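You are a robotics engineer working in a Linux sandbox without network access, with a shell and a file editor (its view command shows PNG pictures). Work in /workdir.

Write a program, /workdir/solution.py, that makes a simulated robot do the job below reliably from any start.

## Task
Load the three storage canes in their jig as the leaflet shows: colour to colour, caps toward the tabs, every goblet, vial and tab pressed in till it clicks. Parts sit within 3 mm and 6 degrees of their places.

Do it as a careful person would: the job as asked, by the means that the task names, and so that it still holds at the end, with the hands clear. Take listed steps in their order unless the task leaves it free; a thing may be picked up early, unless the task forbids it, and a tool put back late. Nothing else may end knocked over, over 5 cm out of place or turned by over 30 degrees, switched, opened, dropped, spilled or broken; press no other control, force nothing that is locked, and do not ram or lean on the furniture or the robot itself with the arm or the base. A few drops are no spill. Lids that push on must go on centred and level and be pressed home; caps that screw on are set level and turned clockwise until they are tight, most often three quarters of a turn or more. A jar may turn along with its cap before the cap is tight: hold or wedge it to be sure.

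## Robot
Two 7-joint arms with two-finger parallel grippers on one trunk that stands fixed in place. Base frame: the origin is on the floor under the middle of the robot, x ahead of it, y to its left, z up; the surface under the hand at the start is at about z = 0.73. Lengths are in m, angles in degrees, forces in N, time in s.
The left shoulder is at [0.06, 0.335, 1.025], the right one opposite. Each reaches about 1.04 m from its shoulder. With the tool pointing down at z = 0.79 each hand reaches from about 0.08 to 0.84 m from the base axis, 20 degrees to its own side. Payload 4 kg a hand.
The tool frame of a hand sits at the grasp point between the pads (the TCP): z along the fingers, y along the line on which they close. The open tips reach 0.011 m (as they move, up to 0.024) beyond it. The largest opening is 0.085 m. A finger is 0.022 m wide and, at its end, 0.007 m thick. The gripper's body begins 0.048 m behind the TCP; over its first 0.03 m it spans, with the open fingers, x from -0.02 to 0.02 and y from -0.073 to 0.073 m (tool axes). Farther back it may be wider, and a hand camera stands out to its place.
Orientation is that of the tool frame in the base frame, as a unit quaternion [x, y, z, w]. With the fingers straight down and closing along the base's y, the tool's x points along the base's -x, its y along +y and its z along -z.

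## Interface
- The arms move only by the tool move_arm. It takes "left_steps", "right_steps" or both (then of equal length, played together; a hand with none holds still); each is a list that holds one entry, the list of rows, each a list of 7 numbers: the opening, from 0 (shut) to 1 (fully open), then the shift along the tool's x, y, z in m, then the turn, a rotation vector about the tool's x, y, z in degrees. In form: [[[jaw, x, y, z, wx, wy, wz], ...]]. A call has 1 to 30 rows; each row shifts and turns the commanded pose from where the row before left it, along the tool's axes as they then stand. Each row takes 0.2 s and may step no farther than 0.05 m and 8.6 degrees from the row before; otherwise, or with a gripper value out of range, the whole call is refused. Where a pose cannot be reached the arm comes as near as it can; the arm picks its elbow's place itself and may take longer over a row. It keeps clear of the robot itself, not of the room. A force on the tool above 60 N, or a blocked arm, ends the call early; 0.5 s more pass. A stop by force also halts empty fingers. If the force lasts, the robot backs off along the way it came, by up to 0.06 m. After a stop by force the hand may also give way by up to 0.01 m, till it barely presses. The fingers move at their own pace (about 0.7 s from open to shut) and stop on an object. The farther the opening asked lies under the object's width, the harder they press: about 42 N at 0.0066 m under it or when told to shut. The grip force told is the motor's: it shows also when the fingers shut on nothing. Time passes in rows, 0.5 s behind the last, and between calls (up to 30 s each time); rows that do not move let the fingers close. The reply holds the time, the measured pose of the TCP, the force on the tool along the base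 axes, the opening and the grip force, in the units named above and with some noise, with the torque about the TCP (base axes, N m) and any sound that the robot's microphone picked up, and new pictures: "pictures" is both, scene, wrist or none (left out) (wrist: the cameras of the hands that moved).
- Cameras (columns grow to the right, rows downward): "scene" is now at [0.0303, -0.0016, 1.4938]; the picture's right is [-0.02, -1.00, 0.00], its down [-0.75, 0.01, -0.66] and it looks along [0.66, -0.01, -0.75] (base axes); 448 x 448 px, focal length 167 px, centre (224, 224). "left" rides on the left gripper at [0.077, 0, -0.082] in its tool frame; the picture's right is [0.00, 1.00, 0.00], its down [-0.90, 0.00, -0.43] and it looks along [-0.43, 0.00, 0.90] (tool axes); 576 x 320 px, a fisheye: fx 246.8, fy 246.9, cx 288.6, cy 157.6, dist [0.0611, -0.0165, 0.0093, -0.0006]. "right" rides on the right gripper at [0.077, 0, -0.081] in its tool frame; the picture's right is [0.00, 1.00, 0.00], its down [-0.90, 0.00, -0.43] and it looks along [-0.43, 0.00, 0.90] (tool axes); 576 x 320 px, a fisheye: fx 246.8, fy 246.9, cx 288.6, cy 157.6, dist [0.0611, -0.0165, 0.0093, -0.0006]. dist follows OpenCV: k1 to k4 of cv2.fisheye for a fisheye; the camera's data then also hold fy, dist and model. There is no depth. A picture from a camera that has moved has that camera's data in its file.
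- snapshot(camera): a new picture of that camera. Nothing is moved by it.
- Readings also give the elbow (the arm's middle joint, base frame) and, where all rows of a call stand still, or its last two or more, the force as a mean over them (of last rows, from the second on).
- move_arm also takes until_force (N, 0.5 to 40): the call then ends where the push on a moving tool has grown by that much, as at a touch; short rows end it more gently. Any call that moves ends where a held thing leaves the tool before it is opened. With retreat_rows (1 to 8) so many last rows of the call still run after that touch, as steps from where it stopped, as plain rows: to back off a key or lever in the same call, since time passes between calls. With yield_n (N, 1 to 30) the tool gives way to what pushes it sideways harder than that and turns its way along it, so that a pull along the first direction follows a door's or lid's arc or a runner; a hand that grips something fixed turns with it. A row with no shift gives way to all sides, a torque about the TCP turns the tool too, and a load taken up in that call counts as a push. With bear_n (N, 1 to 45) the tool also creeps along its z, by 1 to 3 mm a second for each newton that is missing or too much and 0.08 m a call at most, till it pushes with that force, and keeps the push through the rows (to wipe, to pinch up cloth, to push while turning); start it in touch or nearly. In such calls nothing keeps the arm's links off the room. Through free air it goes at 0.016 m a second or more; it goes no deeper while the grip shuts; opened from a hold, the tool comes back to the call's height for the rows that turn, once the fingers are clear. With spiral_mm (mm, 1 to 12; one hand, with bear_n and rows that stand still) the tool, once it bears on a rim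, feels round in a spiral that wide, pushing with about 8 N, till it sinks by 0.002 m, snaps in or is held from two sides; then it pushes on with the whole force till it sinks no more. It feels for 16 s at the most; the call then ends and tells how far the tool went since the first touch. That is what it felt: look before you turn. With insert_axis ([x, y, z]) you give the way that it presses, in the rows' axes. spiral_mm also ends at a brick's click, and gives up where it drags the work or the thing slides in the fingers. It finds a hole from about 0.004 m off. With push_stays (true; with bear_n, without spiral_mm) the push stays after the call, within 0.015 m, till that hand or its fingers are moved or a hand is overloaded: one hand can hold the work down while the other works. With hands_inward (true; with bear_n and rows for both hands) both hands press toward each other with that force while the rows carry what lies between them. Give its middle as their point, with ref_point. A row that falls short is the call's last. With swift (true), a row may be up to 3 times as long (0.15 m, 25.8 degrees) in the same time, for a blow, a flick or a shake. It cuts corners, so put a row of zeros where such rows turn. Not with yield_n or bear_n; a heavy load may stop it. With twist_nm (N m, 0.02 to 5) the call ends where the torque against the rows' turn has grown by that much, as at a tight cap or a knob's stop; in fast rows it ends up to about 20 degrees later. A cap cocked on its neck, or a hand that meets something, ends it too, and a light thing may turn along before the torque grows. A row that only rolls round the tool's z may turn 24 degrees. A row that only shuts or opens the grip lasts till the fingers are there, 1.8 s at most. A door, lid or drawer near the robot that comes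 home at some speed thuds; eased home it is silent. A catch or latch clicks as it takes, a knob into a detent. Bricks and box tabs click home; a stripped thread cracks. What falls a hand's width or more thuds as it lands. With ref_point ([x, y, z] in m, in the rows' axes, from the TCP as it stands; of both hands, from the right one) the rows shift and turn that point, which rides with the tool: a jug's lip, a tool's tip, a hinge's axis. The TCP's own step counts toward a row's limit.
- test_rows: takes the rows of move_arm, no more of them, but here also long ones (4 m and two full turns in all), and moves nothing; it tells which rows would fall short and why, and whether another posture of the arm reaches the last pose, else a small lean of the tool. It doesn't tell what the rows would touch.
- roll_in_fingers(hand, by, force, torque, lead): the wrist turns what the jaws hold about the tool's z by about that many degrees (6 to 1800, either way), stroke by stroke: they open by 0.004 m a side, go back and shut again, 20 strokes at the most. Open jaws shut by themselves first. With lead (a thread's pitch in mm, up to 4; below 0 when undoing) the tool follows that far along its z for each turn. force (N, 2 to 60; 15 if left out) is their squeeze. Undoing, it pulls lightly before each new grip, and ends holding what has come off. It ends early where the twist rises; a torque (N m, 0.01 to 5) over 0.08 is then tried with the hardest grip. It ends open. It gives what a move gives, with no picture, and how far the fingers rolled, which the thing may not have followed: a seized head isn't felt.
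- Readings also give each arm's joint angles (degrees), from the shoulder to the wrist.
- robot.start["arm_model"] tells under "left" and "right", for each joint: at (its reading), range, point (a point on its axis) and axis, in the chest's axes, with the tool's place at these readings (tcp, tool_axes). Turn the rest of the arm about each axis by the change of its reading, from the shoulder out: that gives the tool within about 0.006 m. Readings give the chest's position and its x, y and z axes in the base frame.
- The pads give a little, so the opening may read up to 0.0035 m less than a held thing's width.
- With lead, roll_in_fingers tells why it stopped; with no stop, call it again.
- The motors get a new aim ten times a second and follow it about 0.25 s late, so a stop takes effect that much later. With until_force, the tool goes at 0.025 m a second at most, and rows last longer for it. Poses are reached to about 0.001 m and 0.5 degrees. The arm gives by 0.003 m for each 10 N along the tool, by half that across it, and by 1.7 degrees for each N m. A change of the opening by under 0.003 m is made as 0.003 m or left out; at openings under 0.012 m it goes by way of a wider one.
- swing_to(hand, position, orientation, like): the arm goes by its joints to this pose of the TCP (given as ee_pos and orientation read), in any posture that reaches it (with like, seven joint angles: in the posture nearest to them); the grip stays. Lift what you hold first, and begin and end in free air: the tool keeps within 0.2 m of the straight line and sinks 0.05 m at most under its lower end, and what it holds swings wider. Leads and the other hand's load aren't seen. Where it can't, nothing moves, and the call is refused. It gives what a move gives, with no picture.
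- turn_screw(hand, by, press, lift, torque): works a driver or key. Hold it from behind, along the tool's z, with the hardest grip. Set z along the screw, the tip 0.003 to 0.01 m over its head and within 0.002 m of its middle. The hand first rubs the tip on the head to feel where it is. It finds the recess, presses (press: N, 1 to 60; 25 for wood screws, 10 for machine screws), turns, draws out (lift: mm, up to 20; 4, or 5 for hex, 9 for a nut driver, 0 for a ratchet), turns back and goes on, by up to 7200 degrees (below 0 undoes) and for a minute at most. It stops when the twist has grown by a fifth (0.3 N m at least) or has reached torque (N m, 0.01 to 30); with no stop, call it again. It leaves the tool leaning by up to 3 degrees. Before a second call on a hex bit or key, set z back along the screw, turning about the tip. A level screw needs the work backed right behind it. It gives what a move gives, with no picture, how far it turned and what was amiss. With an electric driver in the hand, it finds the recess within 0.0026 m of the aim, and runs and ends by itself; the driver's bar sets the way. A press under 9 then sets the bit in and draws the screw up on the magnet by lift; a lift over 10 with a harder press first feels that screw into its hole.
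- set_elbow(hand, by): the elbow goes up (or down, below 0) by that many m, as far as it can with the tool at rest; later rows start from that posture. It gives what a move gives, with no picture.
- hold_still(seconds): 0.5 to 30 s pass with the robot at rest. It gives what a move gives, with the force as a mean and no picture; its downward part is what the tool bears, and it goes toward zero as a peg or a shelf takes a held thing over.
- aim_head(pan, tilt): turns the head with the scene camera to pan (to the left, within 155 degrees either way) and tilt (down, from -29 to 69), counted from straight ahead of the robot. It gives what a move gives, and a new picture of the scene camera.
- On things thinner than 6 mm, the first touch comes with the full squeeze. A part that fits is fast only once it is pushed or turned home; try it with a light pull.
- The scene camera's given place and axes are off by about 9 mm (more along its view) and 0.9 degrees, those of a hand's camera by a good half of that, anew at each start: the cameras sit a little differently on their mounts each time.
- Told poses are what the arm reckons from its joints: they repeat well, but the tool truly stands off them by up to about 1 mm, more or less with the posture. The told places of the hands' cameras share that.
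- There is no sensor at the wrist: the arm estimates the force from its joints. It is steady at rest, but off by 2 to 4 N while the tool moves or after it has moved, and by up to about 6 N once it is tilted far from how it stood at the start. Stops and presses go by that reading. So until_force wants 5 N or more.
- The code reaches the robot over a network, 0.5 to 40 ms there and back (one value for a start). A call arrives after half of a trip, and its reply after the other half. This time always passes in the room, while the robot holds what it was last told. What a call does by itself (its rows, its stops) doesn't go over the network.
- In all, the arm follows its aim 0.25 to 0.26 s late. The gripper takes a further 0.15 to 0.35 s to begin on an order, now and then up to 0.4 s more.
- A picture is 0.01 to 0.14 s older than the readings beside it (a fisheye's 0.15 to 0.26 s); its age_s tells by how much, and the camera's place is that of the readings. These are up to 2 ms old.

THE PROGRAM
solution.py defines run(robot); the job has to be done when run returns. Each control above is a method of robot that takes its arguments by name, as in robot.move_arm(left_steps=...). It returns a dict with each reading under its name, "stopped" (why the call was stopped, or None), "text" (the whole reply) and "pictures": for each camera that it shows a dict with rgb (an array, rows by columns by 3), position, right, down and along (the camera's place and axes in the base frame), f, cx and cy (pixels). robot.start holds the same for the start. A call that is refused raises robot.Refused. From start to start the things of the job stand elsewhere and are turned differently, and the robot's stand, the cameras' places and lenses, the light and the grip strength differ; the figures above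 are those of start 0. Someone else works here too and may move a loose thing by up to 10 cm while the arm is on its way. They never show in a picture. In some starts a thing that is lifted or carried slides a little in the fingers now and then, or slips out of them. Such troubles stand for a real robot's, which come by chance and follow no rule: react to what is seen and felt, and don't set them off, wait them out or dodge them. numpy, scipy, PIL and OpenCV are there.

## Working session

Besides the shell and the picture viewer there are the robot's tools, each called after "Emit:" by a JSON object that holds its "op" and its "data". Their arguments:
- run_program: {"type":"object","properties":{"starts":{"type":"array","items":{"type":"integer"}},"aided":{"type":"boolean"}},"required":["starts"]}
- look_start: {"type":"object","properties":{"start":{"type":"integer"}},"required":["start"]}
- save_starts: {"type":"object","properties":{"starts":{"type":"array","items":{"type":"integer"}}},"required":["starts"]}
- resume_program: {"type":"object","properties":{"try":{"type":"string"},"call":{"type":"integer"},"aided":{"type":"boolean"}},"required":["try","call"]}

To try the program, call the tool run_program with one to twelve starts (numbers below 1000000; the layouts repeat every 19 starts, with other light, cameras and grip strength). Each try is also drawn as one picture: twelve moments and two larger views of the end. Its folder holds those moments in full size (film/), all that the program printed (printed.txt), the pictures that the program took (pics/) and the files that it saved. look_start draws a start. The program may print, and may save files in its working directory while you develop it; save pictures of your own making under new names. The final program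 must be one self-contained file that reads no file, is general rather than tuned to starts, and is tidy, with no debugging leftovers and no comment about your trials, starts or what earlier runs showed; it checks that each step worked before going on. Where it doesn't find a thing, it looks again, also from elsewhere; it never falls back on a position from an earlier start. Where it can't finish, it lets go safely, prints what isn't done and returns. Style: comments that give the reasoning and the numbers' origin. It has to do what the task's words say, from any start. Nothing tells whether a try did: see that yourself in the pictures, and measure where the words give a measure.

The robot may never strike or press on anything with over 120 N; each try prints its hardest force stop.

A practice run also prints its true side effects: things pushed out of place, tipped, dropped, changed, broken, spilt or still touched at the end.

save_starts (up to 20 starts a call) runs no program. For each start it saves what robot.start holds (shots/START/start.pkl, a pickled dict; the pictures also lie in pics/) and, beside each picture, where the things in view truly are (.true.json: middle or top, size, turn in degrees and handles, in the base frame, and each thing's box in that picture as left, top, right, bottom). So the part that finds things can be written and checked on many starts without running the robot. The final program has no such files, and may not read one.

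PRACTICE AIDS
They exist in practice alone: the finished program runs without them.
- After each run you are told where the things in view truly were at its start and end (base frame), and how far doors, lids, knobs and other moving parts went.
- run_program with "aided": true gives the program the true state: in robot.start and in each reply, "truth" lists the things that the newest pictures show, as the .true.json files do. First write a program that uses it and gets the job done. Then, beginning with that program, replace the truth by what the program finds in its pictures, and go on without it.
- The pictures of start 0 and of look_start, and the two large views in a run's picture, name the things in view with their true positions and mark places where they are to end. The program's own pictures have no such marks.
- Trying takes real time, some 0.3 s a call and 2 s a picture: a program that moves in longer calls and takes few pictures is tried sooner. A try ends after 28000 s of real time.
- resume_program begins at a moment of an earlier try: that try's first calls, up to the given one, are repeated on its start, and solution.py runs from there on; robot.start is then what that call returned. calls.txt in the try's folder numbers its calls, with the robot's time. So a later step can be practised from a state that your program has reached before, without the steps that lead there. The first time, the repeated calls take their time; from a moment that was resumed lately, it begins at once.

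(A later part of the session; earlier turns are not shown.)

```bash
cd /workdir && cat dev/src/f_finding.py; cat dev/hooks.py dev/trace.py dev/mk.sh
```

```text
# ---------------------------------------------------------------- finding things

PITCH = 2 * MM      # of the maps of the bench: a sixth of a part's width
TRUE_FIT = 0.4      # true fits have 0.55 to 0.9 of their edges in place, chance ones under 0.4
TRAY_SPREAD = spread((5, 5, 0.01), (0.01, 0.01, 3))
KINDS = ("cane", "goblet", "vial", "tab")


def level_grid(low, high, pitch, height):
    """Points of a level plane, indexed by x and then y."""
    x, y = np.meshgrid(np.arange(low[0], high[0], pitch), np.arange(low[1], high[1], pitch),
                       indexing="ij")
    return np.stack([x, y, np.full_like(x, height)], -1)


def find_jig(views):
    """The jig's rough pose from its six coloured blocks and three dark rails; None if unseen."""
    pitch = 4 * MM
    grid = level_grid((0.2, -0.7), (1.0, 0.7), pitch, BENCH_Z + 22 * MM)
    best, best_score = None, 0.6
    for view in views:
        rgb, seen = view.colours_at(grid), view.sees(grid)
        maps = {colour: cv2.blur(likeness(rgb, colour) * seen, (3, 3)) for colour in (*COLOURS, DARK)}
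        for yaw in np.arange(-120, -59, 1.5):
            def shown(colour, x, y):
                dx, dy, _ = apply(turn(Z, yaw), np.array([x, y, 0]) * MM) / pitch
                return cv2.warpAffine(maps[colour], np.array([[1, 0, -dy], [0, 1, -dx]]),
                                      grid.shape[1::-1])
            blocks = sum(shown(colour, x, y) for colour, y in RAIL_Y.items() for x in (-150, 150))
            rails = sum(shown(DARK, x, y) - shown(DARK, x, y - 23)
                        for y in RAIL_Y.values() for x in (-100, 0, 100))
            score = blocks / 6 + rails / 27
            at = np.unravel_index(score.argmax(), score.shape)
            if score[at] > best_score:
                best, best_score = laid((*grid[at][:2], BENCH_Z), yaw), score[at]
    return best


def best_matches(terms, yaws, count):
    """The best places of a pattern on maps, as (score, cell, yaw), 12 mm apart at least.

    Each term is a map, points of the pattern (x, y in mm) and the weight of the map's mean there.
    """
    best = np.full(terms[0][0].shape, -np.inf, np.float32)
    best_yaw = np.zeros(best.shape)
    for yaw in yaws:
        score = 0
        for values, points, weight in terms:
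            cells = np.array(points) @ turn(Z, yaw)[:2, :2].T * MM / PITCH
            half = int(np.abs(cells).max()) + 1
            kernel = np.zeros((2 * half + 1,) * 2, np.float32)
            np.add.at(kernel, tuple(np.round(cells + half).astype(int).T), weight / len(cells))
            score = score + cv2.filter2D(values, -1, kernel, borderType=cv2.BORDER_CONSTANT)
        best_yaw[score > best] = yaw
        best = np.maximum(best, score)
    matches = []
    for _ in range(count):
        cell = np.unravel_index(best.argmax(), best.shape)
        matches.append((best[cell], cell, best_yaw[cell]))
        cv2.circle(best, (int(cell[1]), int(cell[0])), round(12 * MM / PITCH), -1e9, -1)
    return matches


def row(first, last, y=(0,)):
    return [(x, side) for x in np.arange(first, last + 0.1, 2) for side in y]


def colour_maps(view, scene):
    """Per pixel: its likeness to red, blue, green and pink, and whether that tells of loose parts.

    It doesn't on the fingers and the leaflet, nor where a known thing has that colour.
    """
    rows, columns = view.rgb.shape[:2]
    pixels = np.stack(np.meshgrid(np.arange(0.5, columns, 2), np.arange(0.5, rows, 2)), -1)
    colour, owner = cast([view.fingers, *scene], view.eye, view.rays(pixels).reshape(-1, 3))
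    blind = (owner == 0) | (colour == PRINTED) | ~view.within(pixels).ravel()
    usable = np.stack([~blind & (colour != c) & (colour > GREEN if c == PINK else True)
                       for c in range(4)], -1)
    usable = cv2.erode(usable.reshape(*pixels.shape[:2], 4).astype(np.float32), np.ones((3, 3)))
    usable = cv2.resize(usable, (columns, rows), interpolation=cv2.INTER_NEAREST)
    shown = np.stack([likeness(view.rgb, c) for c in range(4)], -1).astype(np.float32)
    shown[..., PINK] *= 1 - cv2.dilate(shown[..., RED].copy(), np.ones((3, 3)))     # blurred red looks pink
    return shown, usable


class ColourHull:
    """Where the views agree on a colour. A point inside a coloured part has it in all of them."""

    HEIGHTS = np.arange(4, 29, 4) * MM      # from a tube on the bench to one on the rails

    def __init__(self, views, low, high, scene):
        self.floor = level_grid(low, high, PITCH, BENCH_Z)
        self.points = self.floor[:, :, None] + self.HEIGHTS[:, None] * Z
        votes = np.zeros((*self.points.shape[:-1], 4), np.float32)
        voters = np.full_like(votes, 0.1)
        for view in views:
            shown, usable = colour_maps(view, scene)
            distance = np.linalg.norm(self.floor - view.eye, axis=-1)
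            near = (distance < 0.48) & view.within(view.project(self.floor), -20)
            pixels = view.project(self.points[near])
            weight = (0.25 / distance[near, None, None]) ** 2
            votes[near] += weight * view.sample(pixels, shown * usable)
            voters[near] += weight * view.sample(pixels, usable)
        self.share = votes / voters

    def plan(self, colour):
        return self.share[..., colour].max(2)

    def height(self, place, colour):
        """The height at which a colour is best agreed on near a place."""
        near = np.linalg.norm(self.floor[..., :2] - place[:2], axis=-1) < 7 * MM
        weight = (self.share[near][..., colour] ** 4).sum(0) + 1e-9
        return BENCH_Z + weight @ self.HEIGHTS / weight.sum()

    def axis(self, cell, yaw, ends, colours):
        """The pose of a long part at a cell, sloped by the heights at two places along it (mm)."""
        level = laid(self.floor[cell], yaw)
        a, b = (apply(level, x * MM * X) for x in ends)
        a[2], b[2] = self.height(a, colours[0]), self.height(b, colours[1])
        return along(a - ends[0] * MM * unit(b - a), b - a)

    def erase(self, part):
        near = np.linalg.norm(self.floor - part.frame[:3, 3], axis=-1) < 0.17
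        local = apply(inverse(part.frame), self.points[near].reshape(-1, 3))
        inside = (part.shape.depth(local) < 2.5 * MM).reshape(near.sum(), -1).any(1)
        for colour in {part.colour, PINK}:
            self.share[..., colour][tuple(np.argwhere(near)[inside].T)] = 0


class Part:
    def __init__(self, kind, colour, frame=None):
        self.kind, self.colour, self.frame, self.quality = kind, colour, frame, 0.0
        self.shape, self.failures = SHAPES[kind, colour], []

    def __str__(self):
        return f"{COLOUR_NAME[self.colour]} {self.kind}"

    @property
    def item(self):
        return self.shape, self.frame


def nearest_views(views, frame, count):
    """The views that show a place best: near and with no finger in the way."""
    place = frame[:3, 3]
    showing = [view for view in views if view.sees(place[None])[0]]
    return sorted(showing, key=lambda view: np.linalg.norm(view.eye - place))[:count]


def cap_cue(frame, views):
    """How much a goblet's cap end shows a white cylinder: a bright crest between darker flanks."""
    contrasts = []
    for view in views:
        crest = apply(frame, np.outer((39, 41, 43), MM * X))
        across = unit(np.cross(frame[:3, 0], crest - view.eye))
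        points = crest[:, None] + np.arange(-9, 10)[:, None] * MM * across[:, None]
        if view.sees(points).all():
            white = view.colours_at(points).min(-1).mean(0)
            contrasts.append(1 - max(white[:6].min(), white[13:].min()) / (white[6:13].max() + 1))
    return 2 * np.mean(contrasts) if contrasts else 0.0


def tab_surface():
    """Points that tile a tab, their normals, and their areas in mm2; the label's count as negative."""
    rows = []
    for normal in (X, -X, Y, -Y, Z, -Z):
        size, weight = (np.array([10, 13, 17]), -0.5) if normal is Z else (TAB_SIZE, 1)
        counts = np.where(normal, 1, size // 2)
        cells = np.array(list(itertools.product(*((np.arange(n) + 0.5) / n - 0.5 for n in counts))))
        area = weight * np.prod(np.where(normal, 1, size / counts))
        rows += [((cell + normal / 2) * size * MM, normal, area) for cell in cells]
    return tuple(np.array(column) for column in zip(*rows))


TAB_SURFACE = tab_surface()
# Three lines on a tab's underside: in its slot, which is 3 mm by 8.5 mm, and either side of it.
SLOT_LINES = np.array([(x, y, -8.5) for x in (0, 3.8, -3.8) for y in (-2.5, 0, 2.5)]) * MM


def colour_evidence(view, colour, place, scene):
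    """A map of the pixels round a place: 1 for a colour that nothing known explains, -1 for none."""
    pixels = np.mgrid[-45:46, -45:46].reshape(2, -1).T + view.project(place).astype(int)
    pixels = pixels[view.within(pixels)]
    known, owner = cast([view.fingers, *scene], view.eye, view.rays(pixels))
    evidence, (u, v) = np.zeros(view.rgb.shape[:2], np.float32), pixels.T
    evidence[v, u] = np.minimum(2 * likeness(view.rgb[v, u], colour) - 1, known != colour) * (owner != 0)
    return evidence


def tab_scores(colour, frames, views, scene):
    """How much colour a tab explains in each of some poses, in mm2 a view; a dark slot adds to it.

    A tab is nearly a cube, so its outline hardly tells which face is up; its label and slot do.
    """
    points, normals, areas = TAB_SURFACE
    axes, middles = np.array(frames)[:, :3, :3], np.array(frames)[:, :3, 3]
    surface, slot = (middles[:, None] + local @ axes.transpose(0, 2, 1) for local in (points, SLOT_LINES))
    total = 0
    for view in views:
        evidence = colour_evidence(view, colour, middles.mean(0), scene)
        sight = np.einsum("hi,hij->hj", unit(view.eye - middles), axes)
        shown = np.maximum(sight @ normals.T, 0) * areas
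        total += (shown * view.sample(view.project(surface), evidence)).sum(1)
        inside, *beside = view.colours_at(slot).max(-1).reshape(-1, 3, 3).mean(2).T
        darkness = ramp(inside / (np.minimum(*beside) + 1), 0.9, 0.5)
        total += np.maximum(-sight[:, 2], 0) * (120 * darkness - 30)
    return total / len(views)


def tab_poses(colour, place, views, scene):
    """The likeliest poses of a tab that rests on a face within 8 mm of a place, each another way."""
    shifts = [(x, y, 0) for x, y in itertools.product(np.linspace(-8 * MM, 8 * MM, 9), repeat=2)]
    ways = []
    for face, quarters in ((np.eye(4), 2), (turn(X, 180), 2), (turn(X, 90), 4), (turn(Y, 90), 4)):
        height = max(place[2], BENCH_Z + np.abs(face[2, :3]) @ TAB_SIZE * MM / 2)
        ways += [[shifted(laid((*place[:2], height), 90 * quarter + yaw) @ face, shift)
                  for yaw in range(0, 90, 18) for shift in shifts] for quarter in range(quarters)]
    scores = tab_scores(colour, sum(ways, []), views, scene).reshape(len(ways), -1)
    return [ways[k][scores[k].argmax()] for k in np.argsort(-scores.max(1))[:4]]


END_FOR_END = pose(-6.25 * MM * X) @ turn(Z, 180) @ pose(6.25 * MM * X)     # about a goblet's colour
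# How far a rough pose may be off, in mm and degrees; a tube's roll means nothing.
ROUGH = {"cane": spread(5, (20, 2, 2)), "goblet": spread(5, (0.01, 5, 5)),
         "vial": spread(4, (0.01, 8, 10)), "tab": spread(2, 6)}


def best_fit(part, rough, views, scene):
    """Fits a part in all the ways in which it might fill a rough pose: the best, and its quality."""
    def fits(frames, views, *reaches):
        return [fit(part.shape, frame, views, ROUGH[part.kind], scene, *reaches) for frame in frames]

    if part.kind == "cane":
        ways = [rough @ turn(Z, end) @ pose(5 * MM * Z) @ turn(X, roll) @ pose(-5 * MM * Z)
                for end in (0, 180) for roll in (0, 45, -45, 90, -90, 180)]
        likely = sorted(fits(ways, views[:4], (6, 3)), key=lambda result: -result[1])[:4]
        return max(fits([frame for frame, _ in likely], views), key=lambda result: result[1])
    if part.kind == "goblet":
        return max(fits([rough, rough @ END_FOR_END], views),
                   key=lambda result: result[1] + cap_cue(result[0], views))
    if part.kind == "tab":
        frames, qualities = zip(*(
            fit(part.shape, way, views, spread(2, (0.01, 0.01, 6)), scene, (4, 3, 2), pose(way[:3, 3]))
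            for way in [rough, *tab_poses(part.colour, rough[:3, 3], views, scene)]))
        scores = tab_scores(part.colour, frames, views, scene)
        best = np.argmax(scores + 60 * np.array(qualities))
        frame, quality = fits([frames[best]], views, (4, 3, 2, 2))[0]
        return frame, quality * ramp(scores[best], 20, 50)
    return fits([rough], views)[0]


def candidates(hull, kind, colour, count):
    """Rough poses of parts of one kind and colour."""
    plan = hull.plan(colour)
    if kind == "cane":
        terms = [(plan, row(-144, 144, (-2, 2)), 1), (plan, row(-144, 144, (-18, 18)), -0.5)]
        yaws = np.arange(0, 180, 1.5)
    elif kind == "goblet":
        terms = [(plan, row(-38, 38, (-2, 2)), 1), (plan, row(-38, 38, (-14, 14)), -0.5)]
        yaws = np.arange(0, 180, 4)
    elif kind == "vial":
        terms = [(plan, row(14, 20, (-2, 0, 2)), 0.6), (plan, row(-6, 4), -0.4),
                 (hull.plan(PINK), row(-17, -15, (-2, 0, 2)), 0.5)]
        yaws = np.arange(0, 360, 6)
    else:       # with its label up, a tab shows colour on half of its area only
        terms, yaws = [(plan, row(-6, 6, (-6, -3, 0, 3, 6)), 2)], np.arange(0, 90, 15)
    for score, cell, yaw in best_matches(terms, yaws, count):
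        if score < 0.4:
            break
        if kind == "cane":
            yield hull.axis(cell, yaw, (-100, 100), (colour, colour)) @ pose(-3 * MM * Z)
        elif kind == "goblet":
            yield hull.axis(cell, yaw, (-28, 28), (colour, colour)) @ pose(6.25 * MM * X)
        elif kind == "vial":
            yield hull.axis(cell, yaw, (-16.6, 16.7), (PINK, colour))
        else:
            yield pose((*hull.floor[cell][:2], hull.height(hull.floor[cell], colour)))


def overlap(part, other):
    """Whether two parts would run through each other."""
    local = apply(inverse(other.frame) @ part.frame, part.shape.skin)
    return (other.shape.depth(local) < 0).mean() > 0.08


def find_parts(views, low, high, scene, wanted):
    """Loose parts in an area, the large kinds first; wanted tells how many of each to look for."""
    hull, found = ColourHull(views, low, high, scene), []
    for kind, colour in itertools.product(KINDS, COLOURS):
        count, fitted = wanted.get((kind, colour), 0), []
        for rough in candidates(hull, kind, colour, count if kind == "cane" else count and count + 4):
            part, chosen = Part(kind, colour), nearest_views(views, rough, 5)
            if chosen:
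                others = scene + [other.item for other in found]
                part.frame, part.quality = best_fit(part, rough, chosen, others)
                fitted.append(part)
        for part in sorted(fitted, key=lambda part: -part.quality):
            if count and part.quality > TRUE_FIT and not any(overlap(part, other) for other in found):
                found.append(part)
                hull.erase(part)
                count -= 1
    return found


def find_trays(views, low, high, scene):
    """The trays that stand in an area, as (shape, pose): pale tops with darker rims round them."""
    trays = []
    for shape, height in zip(TRAYS, (4, 4, 12)):
        grid = level_grid(low, high, PITCH, BENCH_Z + height * MM)
        total, weight = np.zeros(grid.shape[:2]), np.full(grid.shape[:2], 1e-3)
        for view in views:
            pixels = view.project(grid)
            bright = np.log(view.rgb.sum(-1) + 40)
            relief = np.clip(bright - cv2.GaussianBlur(bright, (0, 0), 6), -0.12, 0.12)
            near = view.within(pixels, 12) * (0.25 / np.linalg.norm(grid - view.eye, axis=-1)) ** 4
            total, weight = total + near * view.sample(pixels, relief), weight + near
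        relief = (total / weight).astype(np.float32)
        for other, frame in scene + trays:
            if other is not BENCH:
                relief[other.depth(apply(inverse(frame), grid - (height - 1) * MM * Z)) < 4 * MM] = 0
        inside, outside = [], []
        for top in shape.solids:
            if top.colour == PALE and abs(top.centre[2] / MM - height) < 1:
                points, _, first, second, _ = Shape([top], 4 * MM).edge_samples
                upper = (first + second)[:, 2] > 0.5
                outward = (first + second)[upper, :2]
                inside += list(points[upper, :2] / MM - 3 * outward)
                outside += list(points[upper, :2] / MM + 3 * outward)
        fits = [fit(shape, laid((*grid[cell][:2], BENCH_Z), yaw),
                    nearest_views(views, pose(grid[cell]), 6), TRAY_SPREAD, scene + trays)
                for _, cell, yaw in best_matches([(relief, inside, 1), (relief, outside, -1)],
                                                 np.arange(-44, 45, 2), 2)]
        frame, quality = max(fits, key=lambda result: result[1])
        if quality > 0.3:
            trays.append((shape, frame))
    return trays


# ================= development hooks
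import builtins, pickle, time, os
np.set_printoptions(precision=4, suppress=True, linewidth=200)
LOG = open('log.txt', 'w')
def log(*a): builtins.print(*a, file=LOG, flush=True)
def ps(T): return '%s ypr %s' % (np.round(T[:3, 3] * 1000, 1), np.round(Rotation.from_matrix(T[:3, :3]).as_euler('ZYX', degrees=True), 1))
def es(T): return '%s rot %s' % (np.round(T[:3, 3] * 1000, 2), np.round(Rotation.from_matrix(T[:3, :3]).as_rotvec(degrees=True), 2))
REPLIES = {}; STATES = {}
class Spy:
    def __init__(s, robot): s.r = robot; s.start = robot.start; s.Refused = robot.Refused; s.last = robot.start; s.n = 0; s.pics = 0; s.truth = None
    def __getattr__(s, name):
        f = getattr(s.r, name)
        def g(**k):
            try: r = f(**k)
            except s.Refused as e:
                log('   refused', name, str(e)[:150]); REPLIES.setdefault(('refused', s.n), []).append(name); raise
            s.n += 1
            REPLIES[s.n] = dict({a: b for a, b in r.items() if a not in ('arm_model', 'pictures')}, pictures={h: {a: b for a, b in p.items() if a != 'rgb'} for h, p in (r.get('pictures') or {}).items()}, call=name)
            if r.get('truth') is not None: s.truth = r['truth']['things'] if isinstance(r['truth'], dict) else r['truth']
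            if name == 'snapshot':
                s.pics += 1; log('   #%d snap' % s.n)
            else:
                s.last = r
                h = k.get('hand') or ('left' if 'left_steps' in k else 'right')
                extra = [l[:170] for l in r['text'].split('\n') if l and not l.startswith(('left_', 'right_', 'chest', 'head', 'clock', 'left joints', 'right joints', 'truth'))]
                log('   #%d %s %s t%.0f' % (s.n, name[:5], h[0], r['clock']), np.round(np.array(r[h + '_ee_pos']) * 1000, 1), 'F', r.get(h + '_mean force') or r[h + '_force'], 'w', r[h + '_width'], {a: b for a, b in k.items() if a in ('until_force', 'bear_n', 'spiral_mm', 'yield_n')} or '', extra or '')
            return r
        return g
def save_shots(): pickle.dump((REPLIES, STATES), open('record.pkl', 'wb'))
def get_state(b):
    P = lambda p: (p.kind, p.colour, p.frame, p.failures[:])
    return dict(jig=b.jig, fixtures=[((JIG, *TRAYS).index(k), f) for k, f in b.fixtures.items()], loose=[P(p) for p in b.loose], seated={tuple(s): P(p) for s, p in b.seated.items()}, working=b.working,
                arms={h: (a.aim, a.jaw, dict(a.camera.__dict__), {k: v for k, v in a.reading.items() if k not in ('pictures', 'arm_model')}) for h, a in b.arms.items()})
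def set_state(b, st):
    def P(k, c, f, fails): p = Part(k, c, f); p.failures = fails; return p
    b.set_jig(st['jig']); b.fixtures = {(JIG, *TRAYS)[k]: f for k, f in st['fixtures']}; b.loose = [P(*p) for p in st['loose']]; b.working = st['working']
    b.seated = {next(s for s in SEATS if s[:2] == k[:2] and abs(s.x - k[2]) < 3): P(*p) for k, p in st['seated'].items()}
    for h, (aim, jaw, cam, rd) in st['arms'].items(): a = b.arms[h]; a.aim, a.jaw, a.reading = aim, jaw, rd; a.camera.__dict__.update(cam)


# ================= tracing
def _wrap(cls, name, before=None, after=None):
    f = getattr(cls, name)
    def g(self, *a, **k):
        if before: log('>>', name, before(self, *a, **k))
        t = time.process_time(); r = f(self, *a, **k)
        if after: log('<<', name, after(r, self, *a, **k), '(%.0fs cpu)' % (time.process_time() - t))
        return r
    setattr(cls, name, g)
def _plan(p):
    return p and '%s %s cost %.1f grasp %.1f w%.1f open%.1f slant %d>%d tool %s' % (p.side, 'SEAT' if p.seated else 'bench', p.cost, p.grasp.cost, p.grasp.width / MM, p.grasp.opening / MM, angle_between(p.grasp.tool[:3, 2], -Z), angle_between((p.end @ p.grasp.grip)[:3, 2], -Z), ps(p.grasp.tool))
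_wrap(Loader, 'handle', lambda s, p, seat, **k: '=========== %s %s seat %s call %d' % (p, ps(p.frame), seat and seat.x, s.bench.robot.n))
_wrap(Planner, 'best', None, lambda r, *a: _plan(r))
_wrap(Planner, 'drag', None, lambda r, s, *a: r and '%.1f %s %s -> %s' % (r.cost, r.side, ps(r.start), ps(r.finish)))
_wrap(Bench, 'refit', None, lambda r, s, p, v: '%s %d views q%.2f %s' % (r, len(v), p.quality, ps(p.frame)))
_wrap(Bench, 'search', lambda s, side, p: 'TROUBLE ' + str(p))
_wrap(Bench, 'survey', lambda s, **k: '' if k else 'TROUBLE', lambda r, s, **k: '%s %d loose %d fixtures minq %.2f' % (r, len(s.loose), len(s.fixtures), min([p.quality for p in s.loose] + [1])))
_wrap(Bench, 'sits', None, lambda r, s, seat, v: '%s %s' % (r or 'TROUBLE', seat))
_wrap(Loader, 'pick', None, lambda r, *a: 'ok' if r else 'TROUBLE')
for _n in ('put_aside', 'lose', 'press_home', 'drag'): _wrap(Loader, _n, lambda *a: 'TROUBLE')
def _keep(self):
    STATES[self.bench.robot.n] = get_state(self.bench); save_shots()
    self.count = getattr(self, 'count', 0) + 1
    if self.count > LIMIT: raise StopIteration
    return _next(self)
_next = Loader.next_handling; Loader.next_handling = _keep
LIMIT = 999; RESUME = None
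_run = run
def run(robot):
    spy = Spy(robot); t = time.time()
    try:
        if RESUME:
            st = pickle.load(open('/workdir/runs/%s/record.pkl' % RESUME[0], 'rb'))[1][RESUME[1]]; spy.n = RESUME[1]
            spy.start = dict(spy.start, pictures=pickle.load(open('/workdir/shots/0/start.pkl', 'rb'))['pictures'])
            bench = Bench(spy); set_state(bench, st); resumed(bench)
        else: _run(spy)
    except StopIteration: pass
    finally:
        save_shots(); log('END calls', spy.n, 'pictures', spy.pics, 'real %.0f cpu %.0f' % (time.time() - t, time.process_time()))
def resumed(bench): Loader(bench).load(); bench.park(bench.working)
#!/bin/bash
# usage: mk.sh 'python statements' [extra files]  -> solution.py with development hooks
cd /workdir; st="$1"; shift; cat dev/src/*.py dev/hooks.py dev/trace.py "$@" > solution.py; echo "$st" >> solution.py; python3 -m pyflakes solution.py 2>/dev/null | grep -v "imported but\|redefinition\|never used" ; python3 -c "compile(open('/workdir/solution.py').read(),'s','exec')"
```

```bash
cd /workdir && cat dev/lib.py dev/t_plan.py dev/par.sh dev/seg.sh; sed -n 286,294p dev/src/g_grasps.py
```

```text
import glob,sys,pickle,time
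for f in sorted(glob.glob('/workdir/dev/src/*.py')): exec(compile(open(f).read(),f,'exec'))
np.set_printoptions(precision=4, suppress=True, linewidth=200)
def toolpose(rd,h): return pose(rd[h+'_ee_pos'],Rotation.from_quat(rd[h+'_orientation']).as_matrix())
def load_old(run):
    S=pickle.load(open(f'/workdir/runs/{run}/shots.pkl','rb')); cams={}
    for s in S:
        h=s['hand']
        if h not in cams: cams[h]=Camera(s['pic'],toolpose(s['read'],h))
    return [View(s['pic'],cams[s['hand']],s['read'][s['hand']+'_width']) for s in S],cams
def draw(view,items,sc=2,crop=None,gain=1.0,reach=3):
    im=cv2.resize(np.clip(view.rgb*gain,0,255).astype(np.uint8)[:,:,::-1],None,fx=sc,fy=sc,interpolation=cv2.INTER_CUBIC)
    for k,(sh,fr) in enumerate(items):
        P,px,n,c=outline(view,sh,fr,[it for j,it in enumerate(items) if j!=k])
        if not len(P): continue
        m,f=find_edges(view,px,n,c,reach)
        for p,nn,mm,ff in zip(px,n,m,f):
            q=((p+0.5)*sc-0.5).round().astype(int); cv2.circle(im,tuple(int(v) for v in q),1 if sc>3 else 0,(0,255,255) if ff and abs(mm)<0.8 else (255,0,255),-1)
    if crop is not None:
        u,v=(view.project(np.array(crop[0]))*sc); im=cv2.getRectSubPix(im,(crop[1],crop[2]),(float(int(u)),float(int(v))))
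    return im
def mont(ims,cols,name='/workdir/tmp/m.png'):
    ims=list(ims)
    while len(ims)%cols: ims.append(ims[0]*0)
    cv2.imwrite(name,np.vstack([np.hstack(ims[k:k+cols]) for k in range(0,len(ims),cols)]))
def ps(T): return '%s ypr %s'%(np.round(T[:3,3]*1000,1),np.round(Rotation.from_matrix(T[:3,:3]).as_euler('ZYX',degrees=True),2))
def es(T): return '%s rot %s'%(np.round(T[:3,3]*1000,2),np.round(Rotation.from_matrix(T[:3,:3]).as_rotvec(degrees=True),2))
sys.path.insert(0,'/workdir/dev'); from truth import truth
def start_views(s):
    st=pickle.load(open(f'/workdir/shots/{s}/start.pkl','rb'))
    return [View(st['pictures'][h],Camera(st['pictures'][h],toolpose(st,h)),0.085) for h in ('left','right')]
def rundir(s): return glob.glob(f'/workdir/runs/009_start{s}') [0] if s<2 else (f'/workdir/runs/010_start{s}' if s<=10 else f'/workdir/runs/011_start{s}')
def load_survey(s):
    S=pickle.load(open(rundir(s)+'/shots.pkl','rb')); sv=start_views(s); cams={'left':sv[0].camera,'right':sv[1].camera}
    V=[View(x['pic'],cams[x['hand']],x['read'][x['hand']+'_width']) for x in S]
    for v,x in zip(V,S): v.hand=x['hand']; v.name=x['name']
    sv[0].hand='left'; sv[1].hand='right'
    return sv,V,cams
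def survey(s):
    sv,V,cams=load_survey(s); jig,c=pickle.load(open('/workdir/tmp/cal.pkl','rb'))[s]
    for h in cams: cams[h].error,cams[h].gain,cams[h].base=c[h]
    return jig,V
def ortho(V,low,high,pitch,z,power=6):
    g=level_grid(low,high,pitch,z); acc=np.zeros(g.shape,np.float32); w=np.zeros(g.shape[:2],np.float32)
    for v in V:
        px=v.project(g); ok=v.within(px,8)&(v.sample(px,fmask(v))<0.01); d=np.linalg.norm(g-v.eye,axis=-1)
        ww=ok*(0.2/d)**power; acc+=v.sample(px)*ww[...,None]; w+=ww
    return np.clip(acc/np.maximum(w,1e-9)[...,None],0,255).astype(np.uint8)[::-1,::-1,::-1].copy()
def fmask(v):
    if not hasattr(v,'fm'):
        px=np.stack(np.meshgrid(np.arange(0,576,4),np.arange(0,320,4)),-1)+1.5
        m=(cast([v.fingers],v.eye,v.rays(px).reshape(-1,3))[1]>=0).reshape(px.shape[:2]).astype(np.float32)
        v.fm=cv2.resize(cv2.dilate(m,np.ones((5,5))),(576,320))
    return v.fm
def parts(s): return [Part(*p) for p in pickle.load(open(f'/workdir/tmp/parts{s}.pkl','rb'))]
def trays(s): return [(TRAYS[k],f) for k,f in pickle.load(open(f'/workdir/tmp/trays{s}.pkl','rb'))]
def jig_of(s): return pickle.load(open('/workdir/tmp/cal.pkl','rb'))[s][0]
class FakeRobot:
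    Refused=RuntimeError
    def __init__(s): s.start=pickle.load(open('/workdir/shots/0/start.pkl','rb'))
_REC={}
def record(run):
    if run not in _REC: _REC[run]=pickle.load(open(f'/workdir/runs/{run}/record.pkl','rb'))
    return _REC[run]
def bench_at(run,call):
    R,S=record(run); st=S[max(k for k in S if k<=call)]; b=Bench(FakeRobot())
    src=open('/workdir/dev/hooks.py').read(); exec(src[src.index('def set_state'):],globals()); set_state(b,st); return b
def views_at(run,calls,b=None):
    R,S=record(run); b=b or bench_at(run,calls[0]); V=[]
    snaps=sorted(n for n in R if isinstance(n,int) and R[n]['call']=='snapshot'); files=sorted((f for f in glob.glob(f'/workdir/runs/{run}/pics/*.png') if '/000_' not in f),key=lambda f:int(f.split('/')[-1].split('_')[0]))[-len(snaps):]
    for n in calls:
        if n not in R: continue
        if R[n]['call']!='snapshot': continue
        h,p=next(iter(R[n]['pictures'].items())); p=dict(p,rgb=cv2.imread(files[snaps.index(n)])[:,:,::-1].copy())
        v=View(p,b.arms[h].camera,R[n-1][h+'_width']); v.n=n; v.hand=h; V.append(v)
    return V
exec(open('/workdir/dev/lib.py').read())
PL={'goblet':[(-88,8.2)],'vial':[(-11,8.2),(41,8.2),(93,8.2)],'tab':[(131,10.5)],'cane':[(0,0)]}
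def show(p,b,t):
    tag=COLOUR_NAME[p.colour][0]+p.kind[0]
    if b is None: return tag+':NONE'+('/%.0fs'%t if t>4 else '')
    sl=angle_between(b.grasp.tool[:3,2],-Z); s2=angle_between((b.end@b.grasp.grip)[:3,2],-Z)
    if b.seated and b.cost<2.5 and t<4: return ''
    return '%s:%s%s%.1f'%(tag,b.side[0].upper(),'s' if b.seated else 'b',b.cost)+('/%d>%d°'%(sl,s2) if max(sl,s2)>4 else '')+('/w%d'%(b.grasp.width*1000) if p.kind=='cane' or b.grasp.width>0.02 else '')+('/%.0fs'%t if t>4 else '')
for s in map(int,sys.argv[1:]):
    jig=jig_of(s); o=pose(jig[:3,3]); P=parts(s); room=Room(jig); out=[]; t0=time.time(); done=[]
    for p in P:
        if p.kind=='tab':   # lay it as the truth has it
            p.frame=laid((*p.frame[:2,3],0.736),heading(p.frame[:3,np.argmin(np.abs(p.frame[2,:3]))]))@turn(Y,90)
    def onjig(p):
        loc=apply(inverse(jig)@p.frame,p.shape.skin); return p.kind!='cane' and ((np.abs(loc[:,0])<0.165)&(np.abs(loc[:,1])<0.07)).any()
    def plan(p,seat):
        t=time.time(); scene=[(FURNITURE,o),(BENCH,o),(ODDMENTS,o),(JIG,jig)]+trays(s)+[q.item for q in P if q is not p]
        b=Planner(room,scene,p,seat).best(('right','left')); out.append(show(p,b,time.time()-t)); return b
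    for p in P:
        if onjig(p):
            b=plan(p,None); out[-1]='*'+out[-1]
            p.frame=b.end if b else laid((*free_spots(o[:3,3],[q.item for q in P]+[(JIG,jig)],p)[0],0.7362),-90)
    for kind,c in itertools.product(KINDS,COLOURS):
        for p,(x,z) in zip(sorted([p for p in P if (p.kind,p.colour)==(kind,c)],key=lambda p:-p.frame[1,3]),PL[kind]):
            seat=jig@pose((x*MM,RAIL_Y[c]*MM,(RAIL_TOP+z)*MM))
            for k in range(4):
                b=plan(p,seat)
                if b is None or b.seated: break
                e=b.end
                if p.kind in('tab','cane'):   # settle on the nearest face
                    k=np.abs(e[2,:3]).argmax(); a=e[:3,k]*np.sign(e[2,k]); e=pose(e[:3,3])@turn(unit(np.cross(a,Z)),angle_between(a,Z))@pose(axes=e[:3,:3])
                p.frame=shifted(e,Z*(BENCH_Z-apply(e,p.shape.corners)[:,2].min()))
            p.frame=seat
    print(s,'%.0fs'%(time.time()-t0),' '.join(x for x in out if x),flush=True)
#!/bin/bash
# usage: par.sh script.py  -> all 19 layouts on two cores
export OMP_NUM_THREADS=1 OPENBLAS_NUM_THREADS=1; cd /workdir
python3 $1 0 1 2 3 4 5 6 7 8 9 > tmp/a.txt 2>&1 & python3 $1 10 11 12 13 14 15 16 17 18 > tmp/b.txt 2>&1; wait; cat tmp/a.txt tmp/b.txt
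#!/bin/bash
# usage: seg.sh run from to  -> log between calls
awk -v a=$2 -v b=$3 '{ if (match($0,/^   #[0-9]+/)) n=substr($0,5,RLENGTH-4)+0; if (n>=a && n<=b) print }' /workdir/runs/$1/log.txt | grep -v "^   #[0-9]* snap$" | sed "s/{'until_force': \([0-9]*\)}/uf\1/; s/ move_ / m /; s/ (0s cpu)//; s/  */ /g" | cut -c1-${4:-210}
            # Lengthwise like the seats; a tab that is still to be tipped with its label to the right.
            lying = part.kind == "tab" and 45 < angle_between(axes[:3, 2], Z) < 135
            now = heading(axes[:3, 2 if lying else 0])
            extras = (0, 180) if part.kind == "cane" else (0, 45, -45, 180, 90, -90)
            for extra, spot in itertools.product(extras, self.spots):
                end = laid((*spot, BENCH_Z + rest + fall), -90 + extra - now) @ axes
                if self.reaches(side, end @ grasp.grip, grasp.opening, self.load(grasp)):
                    awkward = 0 if part.kind == "tab" and not lying else abs(extra) / 90
                    return 4 + cost + fall / MM / 2 + awkward + (slant / 70) ** 2, end
```

```bash
cd /workdir && grep -nE "=====|TROUBLE|END|landed|refused|held|^seat" runs/013_start0/log.txt | cut -c1-170 | tail -80
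```

```text
622:>> handle =========== red vial [702.5 236.6 740.3] ypr [-131.8    3.     0. ] seat -11 call 508
655:held 0.87  [0.17 0.11 0.26] rot [-0.01  0.22 -0.16]
656:held 0.87  [0.16 0.11 0.25] rot [-0.01  0.27 -0.12]
657:seat 0.78 [-0.62  0.15  0.99] rot [ 0.01 -0.12 -0.01]
661:landed 1.4
676:>> handle =========== red vial [479.5 148.2 736.2] ypr [131.1   0.6  -0. ] seat 41 call 552
709:held 0.85  [-0.22  0.6   0.44] rot [-0.02 -0.01 -0.31]
710:held 0.84  [-0.26  0.61  0.51] rot [-0.02 -0.1  -0.29]
711:seat 0.83 [-0.    0.19  0.86] rot [ 0.01 -0.05  0.02]
715:landed 1.5
726:>> handle =========== red vial [360.7  -5.1 736.3] ypr [154.3   0.5   0. ] seat 93 call 592
759:held 0.89  [-0.29  0.65  0.54] rot [-0.02 -0.41 -0.21]
760:held 0.86  [-0.3   0.63  0.52] rot [-0.02 -0.32 -0.22]
761:seat 0.93 [-0.62  0.68 -0.06] rot [0.01 0.01 0.03]
765:landed 1.9
778:>> handle =========== blue vial [477.1 267.4 736.2] ypr [-65.7   1.3   0. ] seat -11 call 634
811:held 0.85  [0.21 0.4  0.42] rot [-0.01 -0.1  -0.07]
812:held 0.80  [0.24 0.38 0.4 ] rot [-0.01  0.04 -0.09]
813:seat 0.76 [-0.56  0.17  0.33] rot [ 0.   -0.03 -0.01]
817:landed 1.0
833:>> handle =========== blue vial [407.2  69.7 736.2] ypr [-90.   0.   0.] seat 41 call 679
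866:held 0.87  [0.15 0.35 0.67] rot [-0.01 -0.51 -0.07]
867:held 0.88  [0.16 0.34 0.67] rot [-0.01 -0.36 -0.06]
868:seat 0.86 [-0.26  0.13  0.78] rot [-0.   -0.05 -0.08]
872:landed 1.2
884:>> handle =========== blue vial [348.2 -89.4 736.2] ypr [-90.   0.   0.] seat 93 call 720
917:held 0.88  [-0.15  0.31  0.5 ] rot [-0.01 -1.07  0.11]
918:held 0.76  [-0.09  0.17  0.41] rot [-0.   -0.99  0.13]
919:seat 0.69 [-0.47 -0.01  0.21] rot [-0.01 -0.02 -0.04]
923:landed 1.2
936:>> handle =========== green vial [774.6 231.9 737.7] ypr [-79.9   1.3  -0. ] seat -11 call 762
969:held 0.66  [ 0.36 -0.22  0.37] rot [0.01 0.22 0.13]
970:held 0.75  [ 0.35 -0.14  0.39] rot [ 0.02  0.62 -0.02]
971:seat 0.75 [-0.58 -0.24  0.32] rot [-0.01 -0.06 -0.05]
975:landed 1.4
993:>> handle =========== green vial [348.5 150.3 736.2] ypr [-90.   0.   0.] seat 41 call 809
1026:held 0.87  [-0.42  0.34  0.93] rot [-0.01 -1.32  0.14]
1027:held 0.82  [-0.28  0.2   0.65] rot [-0.   -1.37  0.14]
1028:seat 0.71 [-0.26 -0.27  0.51] rot [ 0.    0.03 -0.06]
1032:landed 1.4
1046:>> handle =========== green vial [ 467.8 -150.5  736.2] ypr [-90.2   0.    0. ] seat 93 call 852
1080:held 0.93  [ 0.54 -0.04  0.14] rot [ 0.    0.16 -0.03]
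1081:held 0.89  [0.47 0.   0.22] rot [0.   0.13 0.03]
1082:seat 0.75 [-0.19 -0.04  0.39] rot [ 0.   -0.02 -0.01]
1086:landed 1.6
1096:>> handle =========== blue tab [ 696.  -197.6  736.8] ypr [90.  84.  11.7] seat 131.2 call 892
1127:>> handle =========== blue tab [447.5 -30.7 736. ] ypr [-89.7  90.    0. ] seat 131.2 call 917
1159:>> handle =========== blue tab [407.9 -70.5 738.5] ypr [-90.  -0.   0.] seat 131.2 call 943
1191:>> handle =========== blue tab [407.6 -70.7 738. ] ypr [ 0.2  0.  90. ] seat 131.2 call 969
1217:   refused swing_to it found no way there; nothing moved
1225:>> handle =========== blue tab [407.4  10.2 738.5] ypr [-135.   -0.   -0.] seat 131.2 call 996
1258:held 0.44  [-0.09 -0.   -0.05] rot [-0.06  0.28  0.08]
1259:held 0.45  [-0.09 -0.   -0.06] rot [-0.07  0.31  0.09]
1260:seat 0.35 [ 0.   -0.19 -0.  ] rot [-0.  0. -0.]
1264:landed 1.8
1279:>> handle =========== red tab [ 508.4 -259.2  735.8] ypr [-51.2  87.1  83.7] seat 131.2 call 1040
1312:>> handle =========== red tab [407.5 -70.5 738.5] ypr [-90.  -0.   0.] seat 131.2 call 1067
1345:held 0.45  [0.53 0.   0.06] rot [-0.05  1.24  0.07]
1346:held 0.45  [ 0.51 -0.    0.06] rot [-0.03  1.21  0.05]
1347:seat 0.58 [-0.04  0.1  -0.  ] rot [ 0.    0.   -0.02]
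1351:landed 1.6
1365:>> press_home TROUBLE
1392:>> handle =========== red tab [ 561.5 -181.3  758.5] ypr [-90.  -0.   0.] seat 131.2 call 1136
1424:held 0.47  [ 0.6  -0.    0.16] rot [-0.03  0.44  0.03]
1425:held 0.47  [0.56 0.   0.16] rot [-0.01  0.27  0.02]
1426:seat 0.59 [ 0.02 -0.14 -0.25] rot [0.   0.   0.02]
1430:landed 1.1
1444:>> press_home TROUBLE
1461:>> handle =========== green tab [ 725.6 -321.8  736.1] ypr [-78.4  84.7  61.3] seat 131.2 call 1194
1493:>> handle =========== green tab [407.6 -70.3 738.5] ypr [-90.1  -0.   -0. ] seat 131.2 call 1220
1526:held 0.47  [ 0.63 -0.    0.22] rot [ 0.07  0.   -0.1 ]
1527:held 0.46  [ 0.62 -0.    0.19] rot [ 0.12  0.27 -0.15]
1528:seat 0.42 [0.   0.07 0.12] rot [ 0. -0.  0.]
1532:landed 8.6
1540:held 0.47  [ 0.01 -0.    0.02] rot [ 0.05 -0.15 -0.07]
1541:held 0.46  [ 0.02 -0.    0.02] rot [ 0.05 -0.09 -0.07]
1542:seat 0.49 [-0.01  0.07  0.13] rot [-0.   -0.   -0.01]
1546:landed 1.2
1562:>> press_home TROUBLE
1617:END calls 1311 pictures 210 real 1850 cpu 194
```

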